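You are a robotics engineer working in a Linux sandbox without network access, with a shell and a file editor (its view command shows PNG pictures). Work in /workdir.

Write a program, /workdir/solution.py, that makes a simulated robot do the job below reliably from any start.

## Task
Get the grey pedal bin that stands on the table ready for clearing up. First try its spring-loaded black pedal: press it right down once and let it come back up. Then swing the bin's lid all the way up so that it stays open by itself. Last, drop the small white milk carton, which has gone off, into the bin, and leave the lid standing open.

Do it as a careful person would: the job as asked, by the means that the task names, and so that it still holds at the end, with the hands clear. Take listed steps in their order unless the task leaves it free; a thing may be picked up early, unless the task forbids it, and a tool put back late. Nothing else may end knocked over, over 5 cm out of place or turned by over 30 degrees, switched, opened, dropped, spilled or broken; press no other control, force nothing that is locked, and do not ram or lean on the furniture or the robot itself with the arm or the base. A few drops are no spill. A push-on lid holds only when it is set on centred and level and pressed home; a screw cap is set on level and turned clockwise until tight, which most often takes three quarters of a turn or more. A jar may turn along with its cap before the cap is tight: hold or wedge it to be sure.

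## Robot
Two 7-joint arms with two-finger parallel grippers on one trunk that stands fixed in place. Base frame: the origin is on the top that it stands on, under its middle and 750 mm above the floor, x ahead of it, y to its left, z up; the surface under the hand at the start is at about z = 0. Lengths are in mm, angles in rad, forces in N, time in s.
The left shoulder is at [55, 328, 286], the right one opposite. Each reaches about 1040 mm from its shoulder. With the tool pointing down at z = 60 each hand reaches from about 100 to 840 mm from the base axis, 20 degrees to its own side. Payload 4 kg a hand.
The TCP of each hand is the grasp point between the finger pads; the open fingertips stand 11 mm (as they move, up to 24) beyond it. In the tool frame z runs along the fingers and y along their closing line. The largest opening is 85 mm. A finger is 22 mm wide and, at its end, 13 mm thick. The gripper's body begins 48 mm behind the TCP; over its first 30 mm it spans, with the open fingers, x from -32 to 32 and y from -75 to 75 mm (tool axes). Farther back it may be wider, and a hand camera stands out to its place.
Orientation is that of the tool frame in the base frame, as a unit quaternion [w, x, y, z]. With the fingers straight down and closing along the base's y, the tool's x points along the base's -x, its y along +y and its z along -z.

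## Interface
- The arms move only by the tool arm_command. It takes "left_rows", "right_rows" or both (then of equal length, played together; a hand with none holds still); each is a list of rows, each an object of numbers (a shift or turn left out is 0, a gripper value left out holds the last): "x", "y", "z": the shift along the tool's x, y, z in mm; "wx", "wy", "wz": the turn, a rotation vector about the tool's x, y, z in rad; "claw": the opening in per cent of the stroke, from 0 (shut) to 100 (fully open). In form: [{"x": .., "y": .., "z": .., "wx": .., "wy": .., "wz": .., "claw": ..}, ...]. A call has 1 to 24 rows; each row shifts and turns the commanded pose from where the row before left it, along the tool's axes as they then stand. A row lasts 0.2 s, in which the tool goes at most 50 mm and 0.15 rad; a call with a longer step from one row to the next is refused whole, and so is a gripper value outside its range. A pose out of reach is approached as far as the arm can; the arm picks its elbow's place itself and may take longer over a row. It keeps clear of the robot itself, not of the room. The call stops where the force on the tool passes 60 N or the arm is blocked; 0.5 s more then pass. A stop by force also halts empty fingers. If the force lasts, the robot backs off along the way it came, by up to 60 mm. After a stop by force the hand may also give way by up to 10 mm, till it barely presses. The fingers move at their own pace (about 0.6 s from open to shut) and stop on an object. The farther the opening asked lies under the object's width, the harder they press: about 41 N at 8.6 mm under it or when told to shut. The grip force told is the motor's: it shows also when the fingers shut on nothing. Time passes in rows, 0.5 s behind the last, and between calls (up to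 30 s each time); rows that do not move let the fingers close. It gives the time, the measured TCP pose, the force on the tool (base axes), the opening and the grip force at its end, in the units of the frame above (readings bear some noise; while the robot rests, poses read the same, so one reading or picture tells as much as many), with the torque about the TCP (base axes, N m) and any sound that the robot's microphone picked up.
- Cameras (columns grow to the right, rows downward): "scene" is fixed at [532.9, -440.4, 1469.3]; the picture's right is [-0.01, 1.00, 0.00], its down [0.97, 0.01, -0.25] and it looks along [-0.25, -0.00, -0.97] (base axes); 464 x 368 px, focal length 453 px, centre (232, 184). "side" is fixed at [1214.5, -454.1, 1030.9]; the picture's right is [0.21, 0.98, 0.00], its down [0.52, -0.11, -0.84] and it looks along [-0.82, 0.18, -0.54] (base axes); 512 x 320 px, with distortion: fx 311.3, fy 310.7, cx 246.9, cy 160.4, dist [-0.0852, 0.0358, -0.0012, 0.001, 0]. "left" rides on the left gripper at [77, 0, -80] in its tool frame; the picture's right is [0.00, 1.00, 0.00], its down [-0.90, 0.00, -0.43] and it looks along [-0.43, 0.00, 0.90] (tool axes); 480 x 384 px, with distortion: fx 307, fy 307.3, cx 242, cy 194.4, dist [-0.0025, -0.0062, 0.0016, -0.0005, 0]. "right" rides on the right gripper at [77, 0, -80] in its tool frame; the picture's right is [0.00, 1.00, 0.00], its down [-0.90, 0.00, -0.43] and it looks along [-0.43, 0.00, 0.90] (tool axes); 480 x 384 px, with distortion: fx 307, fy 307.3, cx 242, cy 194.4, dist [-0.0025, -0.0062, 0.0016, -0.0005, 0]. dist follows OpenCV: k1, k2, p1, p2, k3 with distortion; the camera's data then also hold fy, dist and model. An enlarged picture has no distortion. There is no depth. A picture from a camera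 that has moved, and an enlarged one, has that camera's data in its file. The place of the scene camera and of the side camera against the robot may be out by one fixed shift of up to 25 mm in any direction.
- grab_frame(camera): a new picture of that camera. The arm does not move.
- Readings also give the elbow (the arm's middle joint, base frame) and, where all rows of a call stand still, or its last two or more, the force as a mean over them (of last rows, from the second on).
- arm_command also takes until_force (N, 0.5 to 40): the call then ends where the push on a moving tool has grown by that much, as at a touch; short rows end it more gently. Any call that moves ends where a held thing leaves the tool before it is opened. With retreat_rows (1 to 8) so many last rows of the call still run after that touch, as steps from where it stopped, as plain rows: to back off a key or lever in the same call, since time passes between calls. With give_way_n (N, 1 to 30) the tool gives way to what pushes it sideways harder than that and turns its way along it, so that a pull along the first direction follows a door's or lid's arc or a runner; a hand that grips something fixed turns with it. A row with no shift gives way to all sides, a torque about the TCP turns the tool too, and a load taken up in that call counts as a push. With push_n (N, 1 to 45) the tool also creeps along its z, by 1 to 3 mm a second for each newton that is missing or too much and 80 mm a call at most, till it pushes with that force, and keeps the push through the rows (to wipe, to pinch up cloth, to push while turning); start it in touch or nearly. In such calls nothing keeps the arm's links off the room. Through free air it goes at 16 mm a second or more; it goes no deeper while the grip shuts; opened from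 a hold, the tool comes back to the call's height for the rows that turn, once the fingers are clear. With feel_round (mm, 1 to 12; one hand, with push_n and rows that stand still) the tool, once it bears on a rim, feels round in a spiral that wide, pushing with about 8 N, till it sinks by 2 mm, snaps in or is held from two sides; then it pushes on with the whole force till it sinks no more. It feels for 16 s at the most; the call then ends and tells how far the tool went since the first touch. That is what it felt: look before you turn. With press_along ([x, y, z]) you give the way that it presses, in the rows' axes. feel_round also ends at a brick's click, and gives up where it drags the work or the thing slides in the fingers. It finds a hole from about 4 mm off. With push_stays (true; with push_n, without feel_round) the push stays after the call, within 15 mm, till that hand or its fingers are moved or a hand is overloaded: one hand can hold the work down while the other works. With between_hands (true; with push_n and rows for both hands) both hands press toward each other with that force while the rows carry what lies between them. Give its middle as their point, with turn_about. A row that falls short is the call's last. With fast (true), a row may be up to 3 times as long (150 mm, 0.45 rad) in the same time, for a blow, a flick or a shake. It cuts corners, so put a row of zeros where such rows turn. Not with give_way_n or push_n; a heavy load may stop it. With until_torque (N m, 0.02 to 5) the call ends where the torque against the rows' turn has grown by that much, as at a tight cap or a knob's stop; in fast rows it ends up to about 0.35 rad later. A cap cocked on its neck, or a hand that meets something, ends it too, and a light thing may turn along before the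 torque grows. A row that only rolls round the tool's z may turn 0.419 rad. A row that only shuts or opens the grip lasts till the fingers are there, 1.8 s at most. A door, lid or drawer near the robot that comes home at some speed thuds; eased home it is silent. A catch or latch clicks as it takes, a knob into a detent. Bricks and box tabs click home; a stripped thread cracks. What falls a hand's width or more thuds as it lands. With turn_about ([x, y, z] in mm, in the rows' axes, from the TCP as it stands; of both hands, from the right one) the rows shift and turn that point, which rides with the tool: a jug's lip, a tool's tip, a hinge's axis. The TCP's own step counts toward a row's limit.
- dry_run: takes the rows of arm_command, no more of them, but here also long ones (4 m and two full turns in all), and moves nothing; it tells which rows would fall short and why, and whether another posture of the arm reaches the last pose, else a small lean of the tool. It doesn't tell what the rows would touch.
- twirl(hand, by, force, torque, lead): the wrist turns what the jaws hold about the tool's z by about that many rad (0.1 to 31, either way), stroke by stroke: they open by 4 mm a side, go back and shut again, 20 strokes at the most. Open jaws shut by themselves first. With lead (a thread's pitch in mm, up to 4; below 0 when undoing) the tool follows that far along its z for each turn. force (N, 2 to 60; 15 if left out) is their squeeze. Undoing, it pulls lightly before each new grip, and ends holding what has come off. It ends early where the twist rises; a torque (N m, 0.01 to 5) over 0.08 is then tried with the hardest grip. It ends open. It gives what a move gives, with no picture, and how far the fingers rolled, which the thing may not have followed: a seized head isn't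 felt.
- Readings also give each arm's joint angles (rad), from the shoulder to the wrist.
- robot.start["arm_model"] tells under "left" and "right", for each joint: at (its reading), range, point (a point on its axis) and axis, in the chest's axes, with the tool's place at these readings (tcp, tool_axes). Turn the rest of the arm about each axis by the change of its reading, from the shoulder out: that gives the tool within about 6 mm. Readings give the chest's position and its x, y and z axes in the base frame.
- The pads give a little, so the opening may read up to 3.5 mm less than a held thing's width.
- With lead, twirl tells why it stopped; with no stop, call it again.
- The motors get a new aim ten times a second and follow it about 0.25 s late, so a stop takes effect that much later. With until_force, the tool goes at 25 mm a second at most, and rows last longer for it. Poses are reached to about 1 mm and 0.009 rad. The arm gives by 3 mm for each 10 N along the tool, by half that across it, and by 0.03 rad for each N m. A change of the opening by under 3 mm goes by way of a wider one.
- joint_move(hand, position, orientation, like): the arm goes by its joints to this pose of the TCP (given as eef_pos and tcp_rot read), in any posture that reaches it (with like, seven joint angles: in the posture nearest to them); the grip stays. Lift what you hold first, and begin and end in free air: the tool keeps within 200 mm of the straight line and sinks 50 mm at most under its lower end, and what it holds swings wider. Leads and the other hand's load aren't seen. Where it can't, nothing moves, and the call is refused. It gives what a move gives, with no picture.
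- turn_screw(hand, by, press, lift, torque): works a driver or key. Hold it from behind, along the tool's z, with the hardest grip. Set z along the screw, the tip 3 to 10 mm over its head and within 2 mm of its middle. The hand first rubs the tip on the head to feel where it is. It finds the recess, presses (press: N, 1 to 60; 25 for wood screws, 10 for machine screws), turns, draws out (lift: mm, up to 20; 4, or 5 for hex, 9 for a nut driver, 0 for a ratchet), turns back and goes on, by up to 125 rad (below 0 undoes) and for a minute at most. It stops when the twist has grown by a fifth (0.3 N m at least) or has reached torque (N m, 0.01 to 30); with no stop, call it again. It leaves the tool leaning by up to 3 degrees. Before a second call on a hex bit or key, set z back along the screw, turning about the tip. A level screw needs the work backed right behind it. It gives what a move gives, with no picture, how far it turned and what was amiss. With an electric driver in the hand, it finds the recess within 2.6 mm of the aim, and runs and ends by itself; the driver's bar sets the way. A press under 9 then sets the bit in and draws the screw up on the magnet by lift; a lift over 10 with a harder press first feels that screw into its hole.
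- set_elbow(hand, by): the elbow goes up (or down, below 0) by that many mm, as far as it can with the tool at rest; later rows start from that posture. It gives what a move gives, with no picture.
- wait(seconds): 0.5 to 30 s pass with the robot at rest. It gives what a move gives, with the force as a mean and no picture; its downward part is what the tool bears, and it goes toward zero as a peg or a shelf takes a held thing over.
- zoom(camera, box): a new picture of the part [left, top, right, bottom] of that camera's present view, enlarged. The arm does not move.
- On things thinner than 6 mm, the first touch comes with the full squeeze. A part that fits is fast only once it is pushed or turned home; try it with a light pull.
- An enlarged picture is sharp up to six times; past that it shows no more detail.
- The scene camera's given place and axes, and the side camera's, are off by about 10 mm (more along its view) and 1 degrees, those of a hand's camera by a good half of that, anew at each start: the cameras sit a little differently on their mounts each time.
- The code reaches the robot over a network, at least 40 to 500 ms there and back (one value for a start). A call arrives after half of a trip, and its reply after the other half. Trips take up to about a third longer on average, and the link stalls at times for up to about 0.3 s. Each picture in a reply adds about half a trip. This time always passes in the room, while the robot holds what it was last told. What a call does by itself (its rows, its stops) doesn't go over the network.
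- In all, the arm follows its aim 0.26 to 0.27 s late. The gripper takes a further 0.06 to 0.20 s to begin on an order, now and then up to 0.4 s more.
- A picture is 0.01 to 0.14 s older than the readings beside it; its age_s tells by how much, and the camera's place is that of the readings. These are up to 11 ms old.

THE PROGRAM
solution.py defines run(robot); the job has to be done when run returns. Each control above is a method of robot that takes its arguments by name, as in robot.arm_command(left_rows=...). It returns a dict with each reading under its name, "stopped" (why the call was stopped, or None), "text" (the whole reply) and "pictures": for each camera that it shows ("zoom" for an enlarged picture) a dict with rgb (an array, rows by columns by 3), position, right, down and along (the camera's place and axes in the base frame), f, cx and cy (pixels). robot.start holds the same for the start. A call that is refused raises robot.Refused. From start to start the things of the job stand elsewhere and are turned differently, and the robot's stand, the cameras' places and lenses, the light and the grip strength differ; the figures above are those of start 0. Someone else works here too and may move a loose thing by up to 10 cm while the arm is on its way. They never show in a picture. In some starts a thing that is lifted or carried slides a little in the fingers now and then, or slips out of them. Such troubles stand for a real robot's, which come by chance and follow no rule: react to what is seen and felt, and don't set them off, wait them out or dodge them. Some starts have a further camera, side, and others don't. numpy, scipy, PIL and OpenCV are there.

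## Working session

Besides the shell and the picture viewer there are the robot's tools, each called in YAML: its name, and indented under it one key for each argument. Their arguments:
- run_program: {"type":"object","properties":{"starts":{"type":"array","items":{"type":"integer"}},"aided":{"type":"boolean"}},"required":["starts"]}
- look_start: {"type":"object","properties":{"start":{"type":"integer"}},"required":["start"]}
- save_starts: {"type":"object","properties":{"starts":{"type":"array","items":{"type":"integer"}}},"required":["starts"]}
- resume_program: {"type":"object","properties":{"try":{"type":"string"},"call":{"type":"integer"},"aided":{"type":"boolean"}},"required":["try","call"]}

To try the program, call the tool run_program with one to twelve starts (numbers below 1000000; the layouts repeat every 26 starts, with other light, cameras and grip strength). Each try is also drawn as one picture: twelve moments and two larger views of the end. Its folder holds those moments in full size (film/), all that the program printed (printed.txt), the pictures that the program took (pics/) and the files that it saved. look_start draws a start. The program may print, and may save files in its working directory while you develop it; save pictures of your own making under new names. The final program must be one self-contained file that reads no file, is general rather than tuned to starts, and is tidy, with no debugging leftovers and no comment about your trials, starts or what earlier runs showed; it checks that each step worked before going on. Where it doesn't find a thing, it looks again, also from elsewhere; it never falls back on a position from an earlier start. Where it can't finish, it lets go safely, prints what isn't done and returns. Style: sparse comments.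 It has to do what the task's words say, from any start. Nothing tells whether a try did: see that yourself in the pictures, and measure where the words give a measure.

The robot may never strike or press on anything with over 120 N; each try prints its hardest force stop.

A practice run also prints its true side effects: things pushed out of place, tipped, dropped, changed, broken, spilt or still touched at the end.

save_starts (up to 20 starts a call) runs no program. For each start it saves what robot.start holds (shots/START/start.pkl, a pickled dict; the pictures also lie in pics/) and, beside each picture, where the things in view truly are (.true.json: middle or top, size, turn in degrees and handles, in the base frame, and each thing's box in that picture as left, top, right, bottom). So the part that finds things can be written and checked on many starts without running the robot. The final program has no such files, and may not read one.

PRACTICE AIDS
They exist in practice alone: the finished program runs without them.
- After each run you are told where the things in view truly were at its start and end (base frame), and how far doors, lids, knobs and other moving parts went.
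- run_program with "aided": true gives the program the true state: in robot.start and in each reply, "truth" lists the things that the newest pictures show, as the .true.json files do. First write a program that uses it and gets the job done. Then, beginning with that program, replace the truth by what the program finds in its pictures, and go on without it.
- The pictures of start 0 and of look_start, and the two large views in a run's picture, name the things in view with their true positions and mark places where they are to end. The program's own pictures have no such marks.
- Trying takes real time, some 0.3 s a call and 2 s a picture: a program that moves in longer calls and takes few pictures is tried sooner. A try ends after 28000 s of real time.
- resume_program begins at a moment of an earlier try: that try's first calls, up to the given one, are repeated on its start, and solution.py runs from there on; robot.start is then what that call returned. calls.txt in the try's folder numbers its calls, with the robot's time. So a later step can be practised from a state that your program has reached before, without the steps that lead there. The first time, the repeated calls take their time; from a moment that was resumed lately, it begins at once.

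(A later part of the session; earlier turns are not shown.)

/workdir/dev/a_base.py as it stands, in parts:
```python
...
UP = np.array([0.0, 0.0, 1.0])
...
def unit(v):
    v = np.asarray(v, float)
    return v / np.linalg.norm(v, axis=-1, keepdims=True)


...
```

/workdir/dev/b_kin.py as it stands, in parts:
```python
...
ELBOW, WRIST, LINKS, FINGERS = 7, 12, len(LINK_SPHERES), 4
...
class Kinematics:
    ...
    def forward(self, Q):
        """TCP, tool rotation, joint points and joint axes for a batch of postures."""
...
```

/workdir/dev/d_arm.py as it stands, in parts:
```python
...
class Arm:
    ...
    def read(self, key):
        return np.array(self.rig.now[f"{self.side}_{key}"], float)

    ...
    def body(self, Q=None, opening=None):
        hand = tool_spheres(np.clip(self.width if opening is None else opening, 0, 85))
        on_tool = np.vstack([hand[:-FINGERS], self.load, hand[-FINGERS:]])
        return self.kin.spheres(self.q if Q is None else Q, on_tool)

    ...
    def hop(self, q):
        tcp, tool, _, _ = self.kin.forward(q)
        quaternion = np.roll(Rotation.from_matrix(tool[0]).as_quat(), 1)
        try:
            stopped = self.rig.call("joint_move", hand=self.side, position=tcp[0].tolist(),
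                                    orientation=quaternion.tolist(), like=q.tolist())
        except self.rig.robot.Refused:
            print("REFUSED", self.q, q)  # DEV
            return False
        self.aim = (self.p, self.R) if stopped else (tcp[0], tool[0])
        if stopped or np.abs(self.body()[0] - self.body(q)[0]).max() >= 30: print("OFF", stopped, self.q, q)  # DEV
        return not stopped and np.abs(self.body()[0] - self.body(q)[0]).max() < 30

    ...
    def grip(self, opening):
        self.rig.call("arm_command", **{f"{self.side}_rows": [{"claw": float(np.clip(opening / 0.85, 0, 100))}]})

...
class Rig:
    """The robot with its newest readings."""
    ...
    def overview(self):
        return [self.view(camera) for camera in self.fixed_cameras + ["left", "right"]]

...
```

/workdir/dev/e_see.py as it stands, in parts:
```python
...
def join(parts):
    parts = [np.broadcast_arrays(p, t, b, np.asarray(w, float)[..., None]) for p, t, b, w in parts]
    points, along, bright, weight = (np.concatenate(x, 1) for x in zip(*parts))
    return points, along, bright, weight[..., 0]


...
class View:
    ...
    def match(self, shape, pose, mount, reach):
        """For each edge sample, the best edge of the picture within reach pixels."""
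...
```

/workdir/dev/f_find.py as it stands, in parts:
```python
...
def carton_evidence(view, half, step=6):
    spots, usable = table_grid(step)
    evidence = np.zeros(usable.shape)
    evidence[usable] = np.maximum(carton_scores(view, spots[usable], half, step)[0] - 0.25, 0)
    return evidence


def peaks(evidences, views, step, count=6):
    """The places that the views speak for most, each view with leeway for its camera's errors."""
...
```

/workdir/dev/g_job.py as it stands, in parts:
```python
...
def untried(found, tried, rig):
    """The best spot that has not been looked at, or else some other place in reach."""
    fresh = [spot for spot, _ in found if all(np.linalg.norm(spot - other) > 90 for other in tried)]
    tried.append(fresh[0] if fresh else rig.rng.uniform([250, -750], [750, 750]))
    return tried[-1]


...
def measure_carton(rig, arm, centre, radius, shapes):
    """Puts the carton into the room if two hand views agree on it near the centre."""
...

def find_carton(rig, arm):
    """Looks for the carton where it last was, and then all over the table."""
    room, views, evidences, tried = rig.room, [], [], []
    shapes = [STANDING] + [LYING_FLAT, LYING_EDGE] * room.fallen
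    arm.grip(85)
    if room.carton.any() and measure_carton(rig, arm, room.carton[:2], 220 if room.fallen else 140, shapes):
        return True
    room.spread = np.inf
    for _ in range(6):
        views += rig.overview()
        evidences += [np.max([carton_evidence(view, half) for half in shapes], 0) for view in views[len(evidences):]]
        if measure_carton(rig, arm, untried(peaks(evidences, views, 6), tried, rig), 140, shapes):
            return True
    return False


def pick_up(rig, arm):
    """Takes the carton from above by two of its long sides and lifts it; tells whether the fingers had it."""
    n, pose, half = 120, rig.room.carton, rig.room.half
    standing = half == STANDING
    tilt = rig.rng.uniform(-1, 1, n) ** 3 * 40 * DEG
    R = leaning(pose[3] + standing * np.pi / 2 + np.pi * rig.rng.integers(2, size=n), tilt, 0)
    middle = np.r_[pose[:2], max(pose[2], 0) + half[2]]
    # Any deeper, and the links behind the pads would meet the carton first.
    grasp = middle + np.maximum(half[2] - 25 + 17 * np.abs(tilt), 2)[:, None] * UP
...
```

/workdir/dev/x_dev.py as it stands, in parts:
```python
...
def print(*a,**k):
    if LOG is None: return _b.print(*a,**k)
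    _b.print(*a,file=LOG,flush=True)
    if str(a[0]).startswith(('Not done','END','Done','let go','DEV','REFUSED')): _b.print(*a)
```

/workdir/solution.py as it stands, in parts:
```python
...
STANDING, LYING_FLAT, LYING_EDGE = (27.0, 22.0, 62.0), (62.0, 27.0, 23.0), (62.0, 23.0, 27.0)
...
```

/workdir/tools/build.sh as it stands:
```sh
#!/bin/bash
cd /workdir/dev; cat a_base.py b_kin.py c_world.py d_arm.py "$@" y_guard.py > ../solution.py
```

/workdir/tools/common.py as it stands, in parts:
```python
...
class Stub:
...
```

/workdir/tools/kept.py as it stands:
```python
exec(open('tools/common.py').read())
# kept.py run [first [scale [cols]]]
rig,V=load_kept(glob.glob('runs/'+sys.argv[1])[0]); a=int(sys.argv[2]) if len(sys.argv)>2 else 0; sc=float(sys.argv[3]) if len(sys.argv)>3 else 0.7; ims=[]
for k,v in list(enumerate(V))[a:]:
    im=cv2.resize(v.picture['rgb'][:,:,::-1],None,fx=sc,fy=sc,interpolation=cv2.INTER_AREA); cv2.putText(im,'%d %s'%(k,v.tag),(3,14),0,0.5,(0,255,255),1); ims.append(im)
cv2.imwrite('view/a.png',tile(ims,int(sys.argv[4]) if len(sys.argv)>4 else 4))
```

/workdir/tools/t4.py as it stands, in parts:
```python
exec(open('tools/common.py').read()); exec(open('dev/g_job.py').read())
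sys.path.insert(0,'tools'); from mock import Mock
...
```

View /workdir/runs/016_start22/film.png

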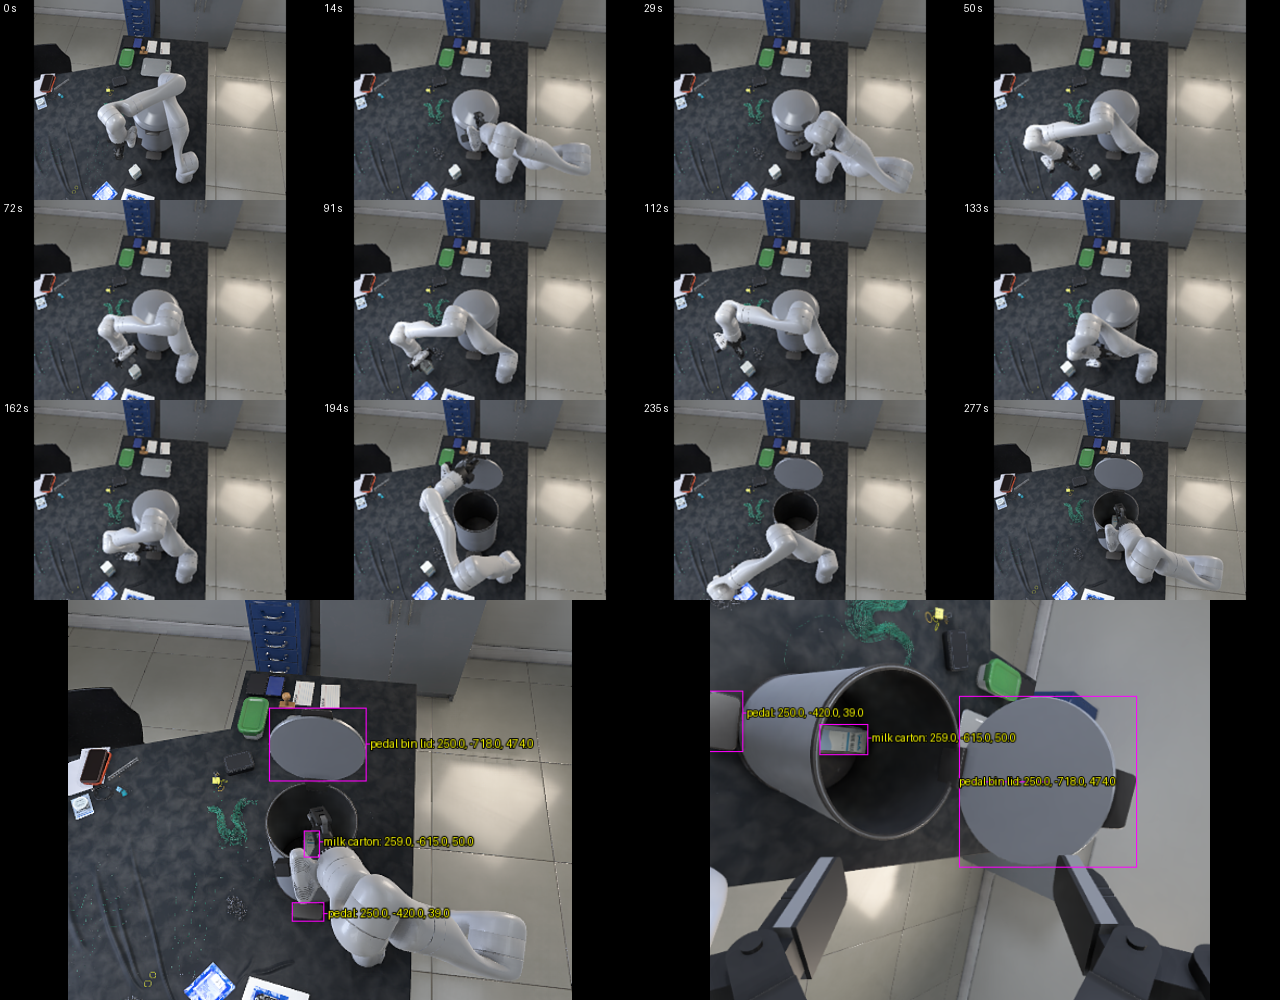

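```bash
cd /workdir; grep -v "^  pedal\|^  lid " runs/016_start22/log.txt | cut -c1-230; python tools/kept.py 016_start22 0 0.5 6
```

```text
  viewpoints right 39 16
bin first [ 248. -552.] [ 249.12 -569.17   -0.22   -0.  ] [  3.04   1.65 -17.64   0.     0.01   0.01] 0.8355777813711128
  viewpoints right 300 48
bin view 90.0 [array([ 250.16, -578.08,   -0.18,   -0.  ]), array([ -2.56,   1.88, -12.69,   0.  ,   0.01,   0.  ])] 0.8372476763905492
  viewpoints right 168 43
bin view 90.0 [array([ 247.92, -575.2 ,   -0.22,   -0.  ]), array([  0.07,   3.76, -15.62,   0.  ,   0.01,   0.01])] 0.7965614251558457
bin fit [ 249.71 -570.15    0.03   -0.  ] 90.0 [  3.74   1.97 -17.8    0.01   0.01   0.01] [0.83 1.   0.83 0.9  0.8  0.89] [0.62 0.58 0.65]
  viewpoints right 506 206
     (27.0, 22.0, 62.0) 0.91 [ 339. -304.] 45.0
carton view [ 344. -294.] 0.9105542556119082 (27.0, 22.0, 62.0) [ 339.   -304.      0.      0.79]
  viewpoints right 459 203
     (27.0, 22.0, 62.0) 0.78 [ 344. -299.] 45.0
carton view [ 339. -304.] 0.7756483687738117 (27.0, 22.0, 62.0) [ 344.   -299.      0.      0.79]
carton fit [ 339.84 -301.77   -0.      0.84] [0.97 1.   0.72 1.  ]
  viewpoints right 548 259
     (27.0, 22.0, 62.0) 0.78 [ 339.84 -301.77] 45.0
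carton view [ 339.84 -301.77] 0.775900903233723 (27.0, 22.0, 62.0) [ 339.84 -301.77    0.      0.79]
  viewpoints right 607 321
     (27.0, 22.0, 62.0) 0.94 [ 339.84 -301.77] 45.0
carton view [ 339.84 -301.77] 0.9439281258724408 (27.0, 22.0, 62.0) [ 339.84 -301.77    0.      0.79]
carton fit [ 340.13 -301.58   -0.38    0.86] [0.76 1.   0.97 1.  ]
  viewpoints right 234 179
aside [[ 500.13 -301.58    0.  ]
 [ 500.13 -321.58    0.  ]
 [ 520.13 -321.58    0.  ]
 [ 520.13 -341.58    0.  ]
 [ 520.13 -361.58    0.  ]
 [ 540.13 -341.58    0.  ]
 [ 540.13 -361.58    0.  ]
 [ 480.13 -281.58    0.  ]
 [ 520.13 -301.58    0.  ]
 [ 520.13 -281.58    0.  ]
 [ 540.13 -301.58    0.  ]
 [ 560.13 -381.58    0.  ]] [4.   4.03 4.53 4.61 4.74 5.1  5.22 5.23 5.35 5.38 5.85 5.85]
  begin 367 327 free 68 cost 4.2 [-0.19  0.27 -0.06  1.89 -0.15  1.22  2.62]
pregrasp [-1.36  0.6  -0.33 -0.01] [[0.99 1.  ]] 16.15563845441539
down t 78.4 p [340.5, -301.0, 103.0] F [-0.3, 0.4, 0.6] w 85.1 q [-0.147, 0.443, -0.086, 2.138, -0.183, 0.796, 2.637] stop None | 
gripped t 80.2 p [340.1, -301.3, 103.0] F [-0.3, -0.6, -0.1] w 57.0 q [-0.147, 0.443, -0.086, 2.138, -0.183, 0.798, 2.637] stop None | 
lifted t 82.9 p [339.6, -300.5, 213.4] F [0.0, -0.2, -4.0] w 57.0 q [-0.161, 0.223, -0.096, 1.979, -0.159, 1.171, 2.569] stop None | 
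  begin 554 486 free 45 cost 4.1 [-0.11  0.54 -0.1   1.41 -0.11  1.42  2.53]
let go at [ 500.2 -301.8  103.2] 98.2 
  viewpoints right 341 221
     (27.0, 22.0, 62.0) 0.88 [ 500.2 -301.8] 45.0
     (62.0, 27.0, 23.0) 0.48 [ 520.2 -331.8] 50.0
     (62.0, 23.0, 27.0) 0.49 [ 325.2 -191.8] 170.0
carton view [ 500.2 -301.8] 0.8831262474675295 (27.0, 22.0, 62.0) [ 500.2  -301.8     0.      0.79]
  viewpoints right 477 262
     (27.0, 22.0, 62.0) 0.80 [ 500.2 -301.8] 45.0
     (62.0, 27.0, 23.0) 0.46 [ 495.2 -281.8] 50.0
     (62.0, 23.0, 27.0) 0.41 [ 465.2 -321.8] 50.0
carton view [ 500.2 -301.8] 0.795831546642222 (27.0, 22.0, 62.0) [ 500.2  -301.8     0.      0.79]
carton fit [ 499.81 -302.06   -0.41    0.91] [0.97 1.   0.82 1.  ]
  begin 722 267 free 21 cost 6.0 [0.   0.4  0.04 2.03 0.25 1.27 1.44]
in place 0.6905323936835985
eased 
  begin 264 127 free 20 cost 2.9 [-1.9  -1.39 -1.83  1.87  0.3   1.63 -0.29]
REFUSED [-1.67 -0.72 -1.6   1.7   0.28  1.38  0.16] [-1.9  -1.39 -1.83  1.87  0.3   1.63 -0.29]
REFUSED [-1.67 -0.72 -1.6   1.7   0.28  1.38  0.16] [-1.9  -1.39 -1.83  1.87  0.3   1.63 -0.29]
  begin 264 127 free 17 cost 2.1 [-1.75 -1.27 -1.73  1.93  0.25  1.52 -0.25]
in place 0.5948772451528371
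  viewpoints right 191 23
lid 0.7164222218390743 1.237333232768064e-07
  viewpoints right 389 260
     (27.0, 22.0, 62.0) 0.87 [ 499.81 -302.06] 45.0
     (62.0, 27.0, 23.0) 0.48 [ 534.81 -322.06] 50.0
     (62.0, 23.0, 27.0) 0.48 [ 339.81 -182.06] 0.0
carton view [ 499.81 -302.06] 0.8658036381938926 (27.0, 22.0, 62.0) [ 499.81 -302.06    0.      0.79]
  viewpoints right 608 361
     (27.0, 22.0, 62.0) 0.82 [ 499.81 -302.06] 59.99999999999999
     (62.0, 27.0, 23.0) 0.51 [ 504.81 -257.06] 50.0
     (62.0, 23.0, 27.0) 0.51 [ 504.81 -252.06] 50.0
carton view [ 499.81 -302.06] 0.8213416203491963 (27.0, 22.0, 62.0) [ 499.81 -302.06    0.      1.05]
carton fit [ 499.55 -301.69   -0.27    0.91] [0.9  1.   0.85 1.  ]
  begin 601 469 free 82 cost 0.0 [-0.12  0.41 -0.26  1.65  0.12  1.09 -0.83]
pregrasp [-0.52  0.65 -1.96 -0.01] [[0.84 1.  ]] 0.005733433870794249
down t 221.4 p [499.0, -302.4, 100.4] F [1.2, 0.5, 0.6] w 85.0 q [-0.099, 0.586, -0.232, 1.817, 0.187, 0.764, -0.89] stop None | 
gripped t 223.4 p [499.1, -302.5, 100.9] F [0.8, 0.9, 0.6] w 57.2 q [-0.101, 0.586, -0.234, 1.817, 0.185, 0.763, -0.887] stop None | 
let go at [ 498.7 -302.8  210. ] 226.8 stopped in row 10 (right hand): the held thing left the tool; the commanded pose is now the measured one
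lifted t 226.8 p [498.7, -302.8, 210.0] F [0.7, -0.8, -1.5] w 0.1 q [-0.124, 0.419, -0.26, 1.672, 0.119, 1.063, -0.829] stop stopped in row 10 (right hand): the held thing left the tool; the commanded pose is now the measured one 
  viewpoints right 455 345
     (27.0, 22.0, 62.0) 0.80 [ 498.7 -297.8] 59.99999999999999
     (62.0, 27.0, 23.0) 0.49 [ 528.7 -267.8] 50.0
     (62.0, 23.0, 27.0) 0.52 [ 523.7 -272.8] 50.0
carton view [ 498.7 -302.8] 0.795739340813379 (27.0, 22.0, 62.0) [ 498.7  -297.8     0.      1.05]
  viewpoints right 587 424
     (27.0, 22.0, 62.0) 0.80 [ 498.7 -297.8] 45.0
     (62.0, 27.0, 23.0) 0.69 [ 478.7 -337.8] 59.99999999999999
     (62.0, 23.0, 27.0) 0.65 [ 478.7 -327.8] 50.0
carton view [ 498.7 -297.8] 0.7969710690829374 (27.0, 22.0, 62.0) [ 498.7  -297.8     0.      0.79]
carton fit [ 496.92 -299.91   -0.46    0.89] [0.96 1.   0.85 1.  ]
  begin 603 521 free 87 cost 0.0 [ 0.08  0.39  0.02  1.67 -0.01  1.09 -0.74]
pregrasp [-0.31  0.22 -2.39  0.03] [[0.84 1.  ]] -0.00661185438855339
down t 246.0 p [496.8, -300.5, 98.2] F [0.7, 0.9, -0.5] w 85.1 q [0.072, 0.567, 0.007, 1.836, -0.002, 0.738, -0.745] stop None | 
gripped t 247.8 p [497.3, -300.3, 98.7] F [0.1, 0.0, 0.2] w 57.3 q [0.072, 0.567, 0.007, 1.834, -0.002, 0.74, -0.747] stop None | 
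lifted t 250.5 p [495.7, -301.6, 207.5] F [0.2, -1.6, -2.7] w 57.3 q [0.073, 0.4, 0.014, 1.691, -0.003, 1.049, -0.742] stop None | 
  begin 249 130 free 29 cost 5.4 [-0.4  -0.29  0.4   1.41  0.02  1.65 -0.58]
over t 257.5 p [238.1, -554.3, 529.4] F [-0.8, 0.8, -1.8] w 57.3 q [-0.405, -0.291, 0.4, 1.415, 0.021, 1.646, -0.576] stop None | 
lowered t 266.3 p [239.2, -555.0, 360.8] F [-0.4, -0.3, -2.7] w 57.3 q [-0.429, -0.356, 0.421, 1.998, 0.042, 1.124, -0.55] stop None | 
let go at [ 239.2 -555.   360.9] 267.6 heard: thud
  viewpoints right 333 268
inside 2285 [3.08 4.05 4.84 5.07] 5664
  viewpoints right 238 33
lid 0.7198361576846655 0.0
Done: the pedal was tried, the carton is in the bin and the lid stands open.
END t 276.3
```

```bash
cd /workdir; python - <<'EOF'
p='dev/d_arm.py'; s=open(p).read()
s=s.replace('''        except self.rig.robot.Refused:
            print("REFUSED", self.q, q)  # DEV
''','''        except self.rig.robot.Refused:
            print("  REFUSED", self.q, q, __import__("sys").exc_info()[1])  # DEV
''')
open(p,'w').write(s)
p='dev/g_job.py'; s=open(p).read()
old=s[s.index("def find_carton"):s.index("def pick_up")]
new='''def find_carton(rig, arm):
    """Looks for the carton where it last was, and then all over the table."""
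    room, views, evidences, tried = rig.room, [], [], []
    arm.grip(85)
    for attempt in range(0 if room.carton.any() else 1, 8):
        shapes = [STANDING, LYING_FLAT, LYING_EDGE] if room.fallen or attempt > 2 else [STANDING]
        if attempt:
            room.spread = np.inf
            views += rig.overview()
            evidences += [np.max([carton_evidence(view, half) for half in shapes], 0) for view in views[len(evidences):]]
            spot, radius = untried(peaks(evidences, views, 6), tried, rig), 140
        else:
            spot, radius = room.carton[:2], 220 if room.fallen else 140
        if measure_carton(rig, arm, spot, radius, shapes):
            return True
    return False


'''
s=s.replace(old,new); open(p,'w').write(s)
EOF
tools/build.sh e_see.py f_find.py x_dev.py g_job.py; python -c "import ast;ast.parse(open('solution.py').read())"
```

```text
(no output)
```

run_program:
  starts: [131,132,134,135,136,137,138,142]

```text
start 131: the program ran to its end; ended at 223 s after 97 calls; force stops 0; side effects: none; picture: runs/017_start131/film.png
truly, at the start (base frame, mm): pedal middle [250.0, -420.0, 39.0], turned to -0.0 degrees (shut 0.0, open 6.0); pedal bin lid middle [250.0, -569.0, 363.0], turned to -0.0 degrees (shut 0.0, open 94.0); milk carton middle [567.0, 8.0, 62.0], turned -170.0 degrees; spool of braid middle [330.0, 300.0, 11.0], turned -98.0 degrees; long wooden rule middle [410.0, 411.0, 2.0], turned 0.0 degrees; pedal bin middle [250.0, -570.0, 173.0], turned -180.0 degrees; sorting tray middle [530.0, 260.0, 18.0], turned -90.0 degrees; magnifying glass middle [320.0, 150.0, 9.0], turned -10.0 degrees; hook rig middle [555.0, -364.0, 0.0]; hook pouch middle [333.0, -131.0, 11.0]; hook rig middle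 [575.0, -353.0, 0.0]; empty pouch middle [505.0, -168.0, 2.0]
truly, at the end (base frame, mm): pedal middle [250.0, -420.0, 39.0], turned to -0.0 degrees (shut 0.0, open 6.0); pedal bin lid middle [250.0, -718.0, 474.0], turned to 94.0 degrees (shut 0.0, open 94.0); milk carton middle [303.0, -572.0, 88.0], turned 108.0 degrees; bin top [250.0, -570.0, 24.0], turned -180.0 degrees; spool of braid middle [330.0, 300.0, 11.0], turned -98.0 degrees; long wooden rule middle [410.0, 411.0, 2.0], turned 0.0 degrees; sorting tray middle [530.0, 260.0, 18.0], turned -90.0 degrees; magnifying glass middle [320.0, 150.0, 9.0], turned -10.0 degrees
truly, parts that move: pedal turns from 0 (shut) to 6 (open) degrees: -0 at the start, -0 to 6.5 on the way, -0 at the end; pedal bin lid turns from 0 (shut) to 94 (open) degrees: -0 at the start, -0 to 94 on the way, 94 at the end
let go at [ 247.1 -548.2  359.5] 212.5 heard: thud
Done: the pedal was tried, the carton is in the bin and the lid stands open.
END t 222.4

start 132: the program ran to its end; ended at 180 s after 96 calls; force stops 0; side effects: none; picture: runs/017_start132/film.png
truly, at the start (base frame, mm): pedal middle [250.0, -420.0, 39.0], turned to -0.0 degrees (shut 0.0, open 6.0); pedal bin lid middle [250.0, -569.0, 363.0], turned to -0.0 degrees (shut 0.0, open 94.0); milk carton middle [562.0, -98.0, 64.0], turned 57.0 degrees; spool of braid middle [330.0, 300.0, 11.0], turned -98.0 degrees; long wooden rule middle [410.0, 411.0, 2.0], turned 0.0 degrees; pedal bin middle [250.0, -570.0, 173.0], turned -180.0 degrees; sorting tray middle [530.0, 260.0, 18.0], turned -90.0 degrees; magnifying glass middle [320.0, 150.0, 9.0], turned -10.0 degrees; hook rig middle [555.0, -364.0, 0.0];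 hook pouch middle [333.0, -131.0, 11.0]; hook rig middle [575.0, -353.0, 0.0]; empty pouch middle [505.0, -168.0, 2.0]
truly, at the end (base frame, mm): pedal middle [250.0, -420.0, 39.0], turned to -0.0 degrees (shut 0.0, open 6.0); pedal bin lid middle [250.0, -718.0, 474.0], turned to 94.0 degrees (shut 0.0, open 94.0); milk carton middle [269.0, -562.0, 86.0], turned 0.0 degrees; spool of braid middle [330.0, 300.0, 11.0], turned -98.0 degrees; long wooden rule middle [410.0, 411.0, 2.0], turned 0.0 degrees; sorting tray middle [530.0, 260.0, 18.0], turned -90.0 degrees; magnifying glass middle [320.0, 150.0, 9.0], turned -10.0 degrees
truly, parts that move: pedal turns from 0 (shut) to 6 (open) degrees: -0 at the start, -0 to 6.5 on the way, -0 at the end; pedal bin lid turns from 0 (shut) to 94 (open) degrees: -0 at the start, -0 to 94 on the way, 94 at the end
let go at [ 243.4 -556.1  359.2] 170.0 heard: thud
Done: the pedal was tried, the carton is in the bin and the lid stands open.
END t 179.7

start 134: the program ran to its end; ended at 216 s after 99 calls; force stops 0; side effects: none; picture: runs/017_start134/film.png
truly, at the start (base frame, mm): pedal middle [250.0, -420.0, 39.0], turned to -0.0 degrees (shut 0.0, open 6.0); pedal bin lid middle [250.0, -569.0, 363.0], turned to -0.0 degrees (shut 0.0, open 94.0); milk carton middle [507.0, 54.0, 62.0], turned 39.0 degrees; spool of braid middle [330.0, 300.0, 11.0], turned -98.0 degrees; long wooden rule middle [410.0, 411.0, 2.0], turned 0.0 degrees; pedal bin middle [250.0, -570.0, 173.0], turned -180.0 degrees; sorting tray middle [530.0, 260.0, 18.0], turned -90.0 degrees; magnifying glass middle [320.0, 150.0, 9.0], turned -10.0 degrees; hook rig middle [555.0, -364.0, 0.0];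 hook pouch middle [333.0, -131.0, 11.0]; hook rig middle [575.0, -353.0, 0.0]; empty pouch middle [505.0, -168.0, 2.0]
truly, at the end (base frame, mm): pedal middle [250.0, -420.0, 39.0], turned to -0.0 degrees (shut 0.0, open 6.0); pedal bin lid middle [250.0, -718.0, 474.0], turned to 94.0 degrees (shut 0.0, open 94.0); milk carton middle [304.0, -574.0, 89.0], turned -70.0 degrees; bin top [250.0, -570.0, 24.0], turned 180.0 degrees; spool of braid middle [330.0, 300.0, 11.0], turned -98.0 degrees; long wooden rule middle [410.0, 411.0, 2.0], turned 0.0 degrees; sorting tray middle [530.0, 260.0, 18.0], turned -90.0 degrees; magnifying glass middle [320.0, 150.0, 9.0], turned -10.0 degrees
truly, parts that move: pedal turns from 0 (shut) to 6 (open) degrees: -0 at the start, -0 to 6.5 on the way, -0 at the end; pedal bin lid turns from 0 (shut) to 94 (open) degrees: -0 at the start, -0 to 94 on the way, 94 at the end
let go at [ 246.2 -548.6  358.6] 206.8 heard: thud
Done: the pedal was tried, the carton is in the bin and the lid stands open.
END t 215.6

start 135: the program ran to its end; ended at 189 s after 99 calls; force stops 0; side effects: none; picture: runs/017_start135/film.png
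truly, at the start (base frame, mm): pedal middle [250.0, -420.0, 39.0], turned to -0.0 degrees (shut 0.0, open 6.0); pedal bin lid middle [250.0, -569.0, 363.0], turned to -0.0 degrees (shut 0.0, open 94.0); milk carton middle [455.0, -336.0, 62.0], turned -169.0 degrees; spool of braid middle [330.0, 300.0, 11.0], turned -98.0 degrees; long wooden rule middle [410.0, 411.0, 2.0], turned 0.0 degrees; pedal bin middle [250.0, -570.0, 173.0], turned -180.0 degrees; sorting tray middle [530.0, 260.0, 18.0], turned -90.0 degrees; magnifying glass middle [320.0, 150.0, 9.0], turned -10.0 degrees; hook rig middle [555.0, -364.0, 0.0]; hook pouch middle [333.0, -131.0, 11.0]; hook rig middle [575.0, -353.0, 0.0]; empty pouch middle [505.0, -168.0, 2.0]
truly, at the end (base frame, mm): pedal middle [250.0, -420.0, 39.0], turned to -0.0 degrees (shut 0.0, open 6.0); pedal bin lid middle [250.0, -718.0, 474.0], turned to 94.0 degrees (shut 0.0, open 94.0); milk carton middle [295.0, -580.0, 53.0], turned 78.0 degrees; spool of braid middle [330.0, 300.0, 11.0], turned -98.0 degrees; long wooden rule middle [410.0, 411.0, 2.0], turned 0.0 degrees; sorting tray middle [530.0, 260.0, 18.0], turned -90.0 degrees; magnifying glass middle [320.0, 150.0, 9.0], turned -10.0 degrees
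truly, parts that move: pedal turns from 0 (shut) to 6 (open) degrees: -0 at the start, -0 to 6.5 on the way, -0 at the end; pedal bin lid turns from 0 (shut) to 94 (open) degrees: -0 at the start, -0 to 94 on the way, 94 at the end
let go at [ 245.6 -551.1  359.8] 181.4 heard: thud
Done: the pedal was tried, the carton is in the bin and the lid stands open.
END t 189.2

start 136: the program ran to its end; ended at 234 s after 102 calls; force stops 0; side effects: none; picture: runs/017_start136/film.png
truly, at the start (base frame, mm): pedal middle [250.0, -420.0, 39.0], turned to -0.0 degrees (shut 0.0, open 6.0); pedal bin lid middle [250.0, -569.0, 363.0], turned to -0.0 degrees (shut 0.0, open 94.0); milk carton middle [501.0, -7.0, 62.0], turned -39.0 degrees; spool of braid middle [330.0, 300.0, 11.0], turned -98.0 degrees; long wooden rule middle [410.0, 411.0, 2.0], turned 0.0 degrees; pedal bin middle [250.0, -570.0, 173.0], turned -180.0 degrees; sorting tray middle [530.0, 260.0, 18.0], turned -90.0 degrees; magnifying glass middle [320.0, 150.0, 9.0], turned -10.0 degrees; hook rig middle [555.0, -364.0, 0.0]; hook pouch middle [333.0, -131.0, 11.0]; hook rig middle [575.0, -353.0, 0.0]; empty pouch middle [505.0, -168.0, 2.0]
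truly, at the end (base frame, mm): pedal middle [250.0, -420.0, 39.0], turned to -0.0 degrees (shut 0.0, open 6.0); pedal bin lid middle [250.0, -718.0, 474.0], turned to 94.0 degrees (shut 0.0, open 94.0); milk carton middle [205.0, -566.0, 53.0], turned -153.0 degrees; bin top [250.0, -570.0, 24.0], turned -180.0 degrees; spool of braid middle [330.0, 300.0, 11.0], turned -98.0 degrees; long wooden rule middle [410.0, 411.0, 2.0], turned 0.0 degrees; sorting tray middle [530.0, 260.0, 18.0], turned -90.0 degrees; magnifying glass middle [320.0, 150.0, 9.0], turned -10.0 degrees
truly, parts that move: pedal turns from 0 (shut) to 6 (open) degrees: -0 at the start, -0 to 6.5 on the way, -0 at the end; pedal bin lid turns from 0 (shut) to 94 (open) degrees: -0 at the start, -0 to 94 on the way, 94 at the end
let go at [ 250.  -547.7  358.9] 213.3 heard: thud
Done: the pedal was tried, the carton is in the bin and the lid stands open.
END t 233.1

start 137: the program ran to its end; ended at 226 s after 96 calls; force stops 0; side effects: none; picture: runs/017_start137/film.png
truly, at the start (base frame, mm): pedal middle [658.0, 615.0, 39.0], turned to -0.0 degrees (shut 0.0, open 6.0); pedal bin lid middle [552.0, 721.0, 363.0], turned to -0.0 degrees (shut 0.0, open 94.0); milk carton middle [718.0, 211.0, 64.0], turned -78.0 degrees; hook rig middle [430.0, 317.0, 0.0]; hook rig middle [406.0, 285.0, 0.0]; hook rig middle [437.0, 325.0, 0.0]; hook rig middle [475.0, 338.0, 0.0]; hook rig middle [482.0, 360.0, 0.0]; unsorted hook rig middle [302.0, -158.0, 0.0]
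truly, at the end (base frame, mm): pedal middle [658.0, 615.0, 39.0], turned to -0.0 degrees (shut 0.0, open 6.0); pedal bin lid middle [447.0, 826.0, 474.0], turned to 94.0 degrees (shut 0.0, open 94.0); milk carton middle [580.0, 767.0, 89.0], turned 1.0 degrees; bin top [552.0, 721.0, 24.0], turned 45.0 degrees; unsorted hook rig middle [302.0, -158.0, 0.0]
truly, parts that move: pedal turns from 0 (shut) to 6 (open) degrees: -0 at the start, -0 to 6.5 on the way, -0 at the end; pedal bin lid turns from 0 (shut) to 94 (open) degrees: -0 at the start, -0 to 94 on the way, 94 at the end
let go at [546.9 705.2 360.2] 210.5 heard: thud
Done: the pedal was tried, the carton is in the bin and the lid stands open.
END t 224.9

start 138: the program ran to its end; ended at 232 s after 99 calls; force stops 0; side effects: none; picture: runs/017_start138/film.png
truly, at the start (base frame, mm): pedal middle [250.0, -420.0, 39.0], turned to -0.0 degrees (shut 0.0, open 6.0); pedal bin lid middle [250.0, -569.0, 363.0], turned to -0.0 degrees (shut 0.0, open 94.0); milk carton middle [573.0, -114.0, 64.0], turned 123.0 degrees; spool of braid middle [330.0, 300.0, 11.0], turned -98.0 degrees; long wooden rule middle [410.0, 411.0, 2.0], turned 0.0 degrees; pedal bin middle [250.0, -570.0, 173.0], turned -180.0 degrees; sorting tray middle [530.0, 260.0, 18.0], turned -90.0 degrees; magnifying glass middle [320.0, 150.0, 9.0], turned -10.0 degrees; hook rig middle [555.0, -364.0, 0.0]; hook pouch middle [333.0, -131.0, 11.0]; hook rig middle [575.0, -353.0, 0.0]; empty pouch middle [505.0, -168.0, 2.0]
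truly, at the end (base frame, mm): pedal middle [250.0, -420.0, 39.0], turned to -0.0 degrees (shut 0.0, open 6.0); pedal bin lid middle [250.0, -718.0, 474.0], turned to 94.0 degrees (shut 0.0, open 94.0); milk carton middle [282.0, -527.0, 90.0], turned -19.0 degrees; spool of braid middle [330.0, 300.0, 11.0], turned -98.0 degrees; long wooden rule middle [410.0, 411.0, 2.0], turned 0.0 degrees; sorting tray middle [530.0, 260.0, 18.0], turned -90.0 degrees; magnifying glass middle [320.0, 150.0, 9.0], turned -10.0 degrees
truly, parts that move: pedal turns from 0 (shut) to 6 (open) degrees: -0 at the start, -0 to 6.5 on the way, -0 at the end; pedal bin lid turns from 0 (shut) to 94 (open) degrees: -0 at the start, -0 to 94 on the way, 94 at the end
let go at [ 238.7 -556.1  361.8] 220.7 heard: thud
Done: the pedal was tried, the carton is in the bin and the lid stands open.
END t 231.8

start 142: the program ran to its end; ended at 176 s after 103 calls; force stops 0; side effects: none; picture: runs/017_start142/film.png
truly, at the start (base frame, mm): pedal middle [658.0, 615.0, 39.0], turned to -0.0 degrees (shut 0.0, open 6.0); pedal bin lid middle [552.0, 721.0, 363.0], turned to -0.0 degrees (shut 0.0, open 94.0); milk carton middle [650.0, 230.0, 65.0], turned 67.0 degrees; hook rig middle [430.0, 317.0, 0.0]; hook rig middle [406.0, 285.0, 0.0]; hook rig middle [437.0, 325.0, 0.0]; hook rig middle [475.0, 338.0, 0.0]; hook rig middle [482.0, 360.0, 0.0]; unsorted hook rig middle [302.0, -158.0, 0.0]
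truly, at the end (base frame, mm): pedal middle [658.0, 615.0, 39.0], turned to -0.0 degrees (shut 0.0, open 6.0); pedal bin lid middle [447.0, 826.0, 474.0], turned to 94.0 degrees (shut 0.0, open 94.0); milk carton middle [577.0, 700.0, 50.0], turned 157.0 degrees; unsorted hook rig middle [302.0, -158.0, 0.0]
truly, parts that move: pedal turns from 0 (shut) to 6 (open) degrees: -0 at the start, -0 to 6.5 on the way, -0 at the end; pedal bin lid turns from 0 (shut) to 94 (open) degrees: -0 at the start, -0 to 94 on the way, 94 at the end
let go at [550.8 696.9 357.2] 167.6 heard: thud
Done: the pedal was tried, the carton is in the bin and the lid stands open.
END t 176.2
```

```bash
cd /workdir; cat > tools/brief.py <<'EOF'
import sys,glob,re
for d in sys.argv[1:]:
  for run in sorted(glob.glob('runs/'+d)):
    try: L=open(run+'/log.txt').read().split('\n')
    except OSError: continue
    g=lambda k:[l for l in L if l.strip().startswith(k)]
    f=lambda l,i=-1:'%.2f'%float(re.findall(r'-?\d+\.?\d*(?:e-?\d+)?',l)[i])
    print(run[5:],'first',[f(l) for l in g('bin first')],'binview',[f(l) for l in g('bin view')],'cview',len(g('carton view')),'cfit',[f(l,-4)+'/'+f(l,-2) for l in g('carton fit')],'inpl',[f(l) for l in g('in place')],
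      'lid',[f(l,0) for l in L if re.match(r'lid \d',l)],'pre',[f(l,4) for l in g('pregrasp')],'w',[re.search(r' w (\S+)',l)[1] for l in g('gripped')],'in',[l.split()[-1] for l in g('inside')],
      'free',[re.search(r'free (\S+)',l)[1] for l in g('begin')],'OFF',len(g('OFF')),'REF',len(g('REFUSED')),'vp0',sum(l.endswith(' 0') for l in g('viewpoints')))
EOF
python tools/brief.py '017*'; grep -h "REFUSED\|OFF" runs/017*/log.txt | cut -c1-400
```

```text
017_start131 first ['0.80'] binview ['0.82', '0.78'] cview 4 cfit ['0.94/0.97', '0.94/0.97'] inpl ['0.67', '0.58'] lid ['0.81', '0.74'] pre ['0.84'] w ['57.1'] in ['3536'] free ['18', '20', '15', '87', '40'] OFF 4 REF 0 vp0 0
017_start132 first ['0.81'] binview ['0.77', '0.75'] cview 4 cfit ['0.82/0.72', '0.85/0.81'] inpl ['0.62', '0.64'] lid ['0.80', '0.84'] pre ['0.78'] w ['57.1'] in ['3424'] free ['22', '19', '87', '30'] OFF 0 REF 0 vp0 0
017_start134 first ['0.83'] binview ['0.80', '0.80'] cview 4 cfit ['0.94/0.69', '0.93/0.87'] inpl ['0.67', '0.56'] lid ['0.70', '0.72'] pre ['0.85'] w ['57.1'] in ['2512'] free ['22', '18', '18', '87', '39'] OFF 2 REF 0 vp0 0
017_start135 first ['0.83'] binview ['0.84', '0.82'] cview 4 cfit ['0.96/0.85', '0.85/0.92'] inpl ['0.64', '0.69'] lid ['0.69', '0.74'] pre ['0.84'] w ['56.9'] in ['3600'] free ['21', '20', '87', '35'] OFF 0 REF 0 vp0 0
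017_start136 first ['0.83'] binview ['0.80', '0.79'] cview 4 cfit ['0.83/0.95', '0.84/0.78'] inpl ['0.69', '0.63'] lid ['0.73', '0.70'] pre ['0.96'] w ['57.5'] in ['11104'] free ['21', '22', '87', '34'] OFF 1 REF 0 vp0 0
017_start137 first ['0.77'] binview ['0.83', '0.75'] cview 4 cfit ['0.61/0.80', '0.66/0.81'] inpl ['0.71', '0.60'] lid ['0.72', '0.73'] pre ['0.68'] w ['57.4'] in ['12560'] free ['23', '20', '89', '20'] OFF 0 REF 0 vp0 0
017_start138 first ['0.96'] binview ['0.67', '0.85'] cview 4 cfit ['0.78/0.76', '0.79/0.73'] inpl ['0.62', '0.58'] lid ['0.87', '0.81'] pre ['0.77'] w ['57.6'] in ['4256'] free ['16', '20', '18', '89', '42'] OFF 2 REF 0 vp0 0
017_start142 first ['0.92'] binview ['0.78', '0.76'] cview 4 cfit ['0.81/0.87', '0.77/0.87'] inpl ['0.74', '0.41'] lid ['0.67', '0.71'] pre ['0.87'] w ['57.0'] in ['9504'] free ['23', '22', '22', '20', '15', '20', '88', '34'] OFF 0 REF 8 vp0 0
OFF None [ 1.35  1.2   1.1   2.    0.39  1.61 -0.57] [ 1.46  1.54  1.49  2.    0.2   1.48 -0.1 ]
OFF None [ 1.35  1.2   1.1   2.    0.39  1.61 -0.57] [ 1.46  1.54  1.49  2.    0.2   1.48 -0.1 ]
OFF None [ 1.69  0.81  1.79  1.57  0.55  1.81 -2.27] [ 1.61  1.02  2.04  1.57  0.37  1.68 -1.99]
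OFF None [ 1.68  0.82  1.81  1.57  0.54  1.8  -2.25] [ 1.61  1.02  2.04  1.57  0.37  1.68 -1.99]
OFF None [-1.92 -1.23 -1.95  1.87  0.35  1.65 -0.44] [-1.84 -1.53 -1.59  1.87  0.16  1.56 -0.03]
OFF None [-1.92 -1.23 -1.95  1.87  0.35  1.65 -0.44] [-1.84 -1.53 -1.59  1.87  0.16  1.56 -0.03]
OFF None [-1.99 -0.74 -1.68  1.18  0.58  1.96 -1.71] [-1.98 -0.85 -1.46  1.18  0.45  1.89 -1.56]
OFF None [ 1.07  1.15  1.03  1.84  0.35  1.82 -0.58] [ 1.2   1.46  1.45  1.84  0.21  1.7  -0.13]
OFF None [ 1.07  1.15  1.03  1.84  0.35  1.82 -0.58] [ 1.2   1.46  1.45  1.84  0.21  1.7  -0.13]
  REFUSED [0.41 1.18 1.02 0.78 0.   1.46 0.49] [ 0.32  1.56  1.44  0.51  0.3   1.64 -0.04] it found no way there; nothing moved
  REFUSED [0.41 1.18 1.02 0.78 0.   1.46 0.49] [ 0.32  1.56  1.44  0.51  0.3   1.64 -0.04] it found no way there; nothing moved
  REFUSED [0.41 1.18 1.02 0.78 0.   1.46 0.49] [ 0.32  1.54  1.36  0.5   0.38  1.65 -0.06] it found no way there; nothing moved
  REFUSED [0.41 1.18 1.02 0.78 0.   1.46 0.49] [ 0.32  1.54  1.36  0.5   0.38  1.65 -0.06] it found no way there; nothing moved
  REFUSED [0.41 1.18 1.02 0.78 0.   1.46 0.49] [0.33 1.6  1.62 0.51 0.13 1.63 0.01] it found no way there; nothing moved
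  REFUSED [0.41 1.18 1.02 0.78 0.   1.46 0.49] [0.33 1.6  1.62 0.51 0.13 1.63 0.01] it found no way there; nothing moved
  REFUSED [0.41 1.18 1.02 0.78 0.   1.46 0.49] [ 0.47  1.34  0.95  1.01  0.86  1.34 -0.43] it found no way there; nothing moved
  REFUSED [0.41 1.18 1.02 0.78 0.   1.46 0.49] [ 0.47  1.34  0.95  1.01  0.86  1.34 -0.43] it found no way there; nothing moved
```

```bash
cd /workdir; cat > tools/off.py <<'EOF'
exec(open('tools/common.py').read())
import re
for d in sys.argv[1:]:
  for run in sorted(glob.glob('runs/'+d)):
    if not os.path.exists(run+'/views.pkl'): continue
    st,out=pickle.load(open(run+'/views.pkl','rb')); st['pictures']={}; rig=Rig(Stub(st)); side=[v['side'] for t,v in out if t=='inplace' or t=='carton'][0]; arm=[a for a in rig.arms if a.side==side][0]
    last=None
    for l in open(run+'/log.txt'):
        l=l.strip()
        if l.startswith(('OFF None','REFUSED')) and l!=last:
            last=l
            got,want=[np.array(x.split(),float) for x in re.findall(r'\[([^\]]*)\]',l)[:2]]
            o=[]
            for q in (want,got):
                C,r=arm.body(q); C=C[0]; upper,line=C[ELBOW]-C[1],unit(C[WRIST]-C[1]); perp=upper-(upper@line)*line; best=unit(UP-line*line[2])
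                tcp,_,pts,_=arm.kin.forward(q)
                o.append('elbow %s perp %4d sw %4d wrist %s'%(pts[0,3].round(),perp[2],np.degrees(np.arccos(unit(perp)@best)),C[WRIST].round()))
            print(run[5:],l[:3],' | '.join(o),'tcp',tcp[0].round())
EOF
python tools/off.py '016*' '017*'; grep -n "begin\|REFUSED\|in place\|viewp" runs/017_start142/log.txt | cut -c1-150
```

```text
016_start19 REF elbow [ 69.  91. 296.] perp   15 sw   86 wrist [345. -59. 279.] | elbow [141.  68. 396.] perp   33 sw   82 wrist [417. -83. 397.] tcp [ 369. -375.  307.]
016_start22 REF elbow [182.  67. 355.] perp   89 sw   71 wrist [430. -98. 257.] | elbow [ 76. -48. 598.] perp  131 sw   53 wrist [385. -94. 557.] tcp [ 382. -353.  388.]
017_start131 OFF elbow [118.  87. 292.] perp   26 sw   84 wrist [386. -74. 259.] | elbow [155.  53. 433.] perp  166 sw   55 wrist [385. -74. 259.] tcp [ 258. -350.  319.]
017_start131 OFF elbow [ 60.  32. 501.] perp    3 sw   89 wrist [346. -28. 617.] | elbow [ 36. -22. 571.] perp   74 sw   67 wrist [347. -27. 616.] tcp [ 276. -318.  539.]
017_start131 OFF elbow [ 60.  32. 501.] perp    3 sw   89 wrist [346. -28. 617.] | elbow [ 39. -19. 568.] perp   69 sw   68 wrist [349. -31. 618.] tcp [ 276. -321.  539.]
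017_start134 OFF elbow [161.  79. 297.] perp   14 sw   87 wrist [425. -90. 280.] | elbow [183.  49. 421.] perp  139 sw   60 wrist [426. -91. 279.] tcp [ 265. -352.  320.]
017_start136 OFF elbow [177. -32. 559.] perp   48 sw   72 wrist [472. -80. 657.] | elbow [166. -61. 592.] perp   83 sw   58 wrist [474. -79. 655.] tcp [ 353. -350.  564.]
017_start138 OFF elbow [222.  56. 326.] perp   48 sw   80 wrist [ 473. -125.  274.] | elbow [253.   5. 453.] perp  176 sw   50 wrist [ 473. -127.  271.] tcp [ 265. -352.  318.]
017_start142 REF elbow [463. 208. 284.] perp   12 sw   81 wrist [771. 265. 261.] | elbow [422. 182. 441.] perp   80 sw   52 wrist [728. 251. 414.] tcp [692. 492. 223.]
017_start142 REF elbow [463. 208. 293.] perp   19 sw   76 wrist [771. 259. 263.] | elbow [422. 182. 441.] perp   80 sw   52 wrist [728. 251. 414.] tcp [692. 492. 223.]
017_start142 REF elbow [462. 205. 267.] perp   -3 sw   92 wrist [771. 262. 260.] | elbow [422. 182. 441.] perp   80 sw   52 wrist [728. 251. 414.] tcp [692. 492. 223.]
017_start142 REF elbow [430. 151. 377.] perp  106 sw   51 wrist [704. 251. 259.] | elbow [422. 182. 441.] perp   80 sw   52 wrist [728. 251. 414.] tcp [692. 492. 223.]
1:  viewpoints left 79 67
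3:  viewpoints left 298 195
5:  viewpoints left 324 224
8:  viewpoints left 460 404
11:  viewpoints left 496 430
15:  begin 821 363 free 23 cost 4.6 [ 0.08  0.98  0.8   0.99 -0.22  1.18  1.19]
16:in place 0.738067608931604
47:  begin 252 78 free 22 cost 2.7 [ 0.32  1.56  1.44  0.51  0.3   1.64 -0.04]
48:  REFUSED [0.41 1.18 1.02 0.78 0.   1.46 0.49] [ 0.32  1.56  1.44  0.51  0.3   1.64 -0.04] it found no way there; nothing moved
49:  REFUSED [0.41 1.18 1.02 0.78 0.   1.46 0.49] [ 0.32  1.56  1.44  0.51  0.3   1.64 -0.04] it found no way there; nothing moved
50:  begin 252 78 free 22 cost 2.7 [ 0.32  1.54  1.36  0.5   0.38  1.65 -0.06]
51:  REFUSED [0.41 1.18 1.02 0.78 0.   1.46 0.49] [ 0.32  1.54  1.36  0.5   0.38  1.65 -0.06] it found no way there; nothing moved
52:  REFUSED [0.41 1.18 1.02 0.78 0.   1.46 0.49] [ 0.32  1.54  1.36  0.5   0.38  1.65 -0.06] it found no way there; nothing moved
53:  begin 252 78 free 20 cost 2.7 [0.33 1.6  1.62 0.51 0.13 1.63 0.01]
54:  REFUSED [0.41 1.18 1.02 0.78 0.   1.46 0.49] [0.33 1.6  1.62 0.51 0.13 1.63 0.01] it found no way there; nothing moved
55:  REFUSED [0.41 1.18 1.02 0.78 0.   1.46 0.49] [0.33 1.6  1.62 0.51 0.13 1.63 0.01] it found no way there; nothing moved
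56:  begin 252 78 free 15 cost 3.8 [ 0.47  1.34  0.95  1.01  0.86  1.34 -0.43]
57:  REFUSED [0.41 1.18 1.02 0.78 0.   1.46 0.49] [ 0.47  1.34  0.95  1.01  0.86  1.34 -0.43] it found no way there; nothing moved
58:  REFUSED [0.41 1.18 1.02 0.78 0.   1.46 0.49] [ 0.47  1.34  0.95  1.01  0.86  1.34 -0.43] it found no way there; nothing moved
59:  begin 225 60 free 20 cost 2.9 [ 0.37  1.44  1.24  0.62  0.4   1.56 -0.08]
60:in place 0.40689611331402054
66:  viewpoints left 205 128
68:  viewpoints left 420 361
71:  viewpoints left 555 502
75:  begin 363 356 free 88 cost 0.0 [ 0.17  0.76  0.02  1.   -0.01  1.38 -1.34]
80:  begin 91 24 free 34 cost 7.7 [-0.39  0.53  0.26  0.55  0.16  1.64 -0.56]
84:  viewpoints left 161 99
86:  viewpoints left 256 213
```

```bash
cd /workdir; python - <<'EOF'
p='dev/d_arm.py'; s=open(p).read()
s=s.replace('''        if stopped or np.abs(self.body()[0] - self.body(q)[0]).max() >= 30: print("OFF", stopped, self.q, q)  # DEV
''','''        print("OFF" if stopped or np.abs(self.body()[0] - self.body(q)[0]).max() >= 30 else "    hop", stopped, self.q, q, self.side)  # DEV
''')
open(p,'w').write(s)
EOF
tools/build.sh e_see.py f_find.py x_dev.py g_job.py
```

```text
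(no output)
```

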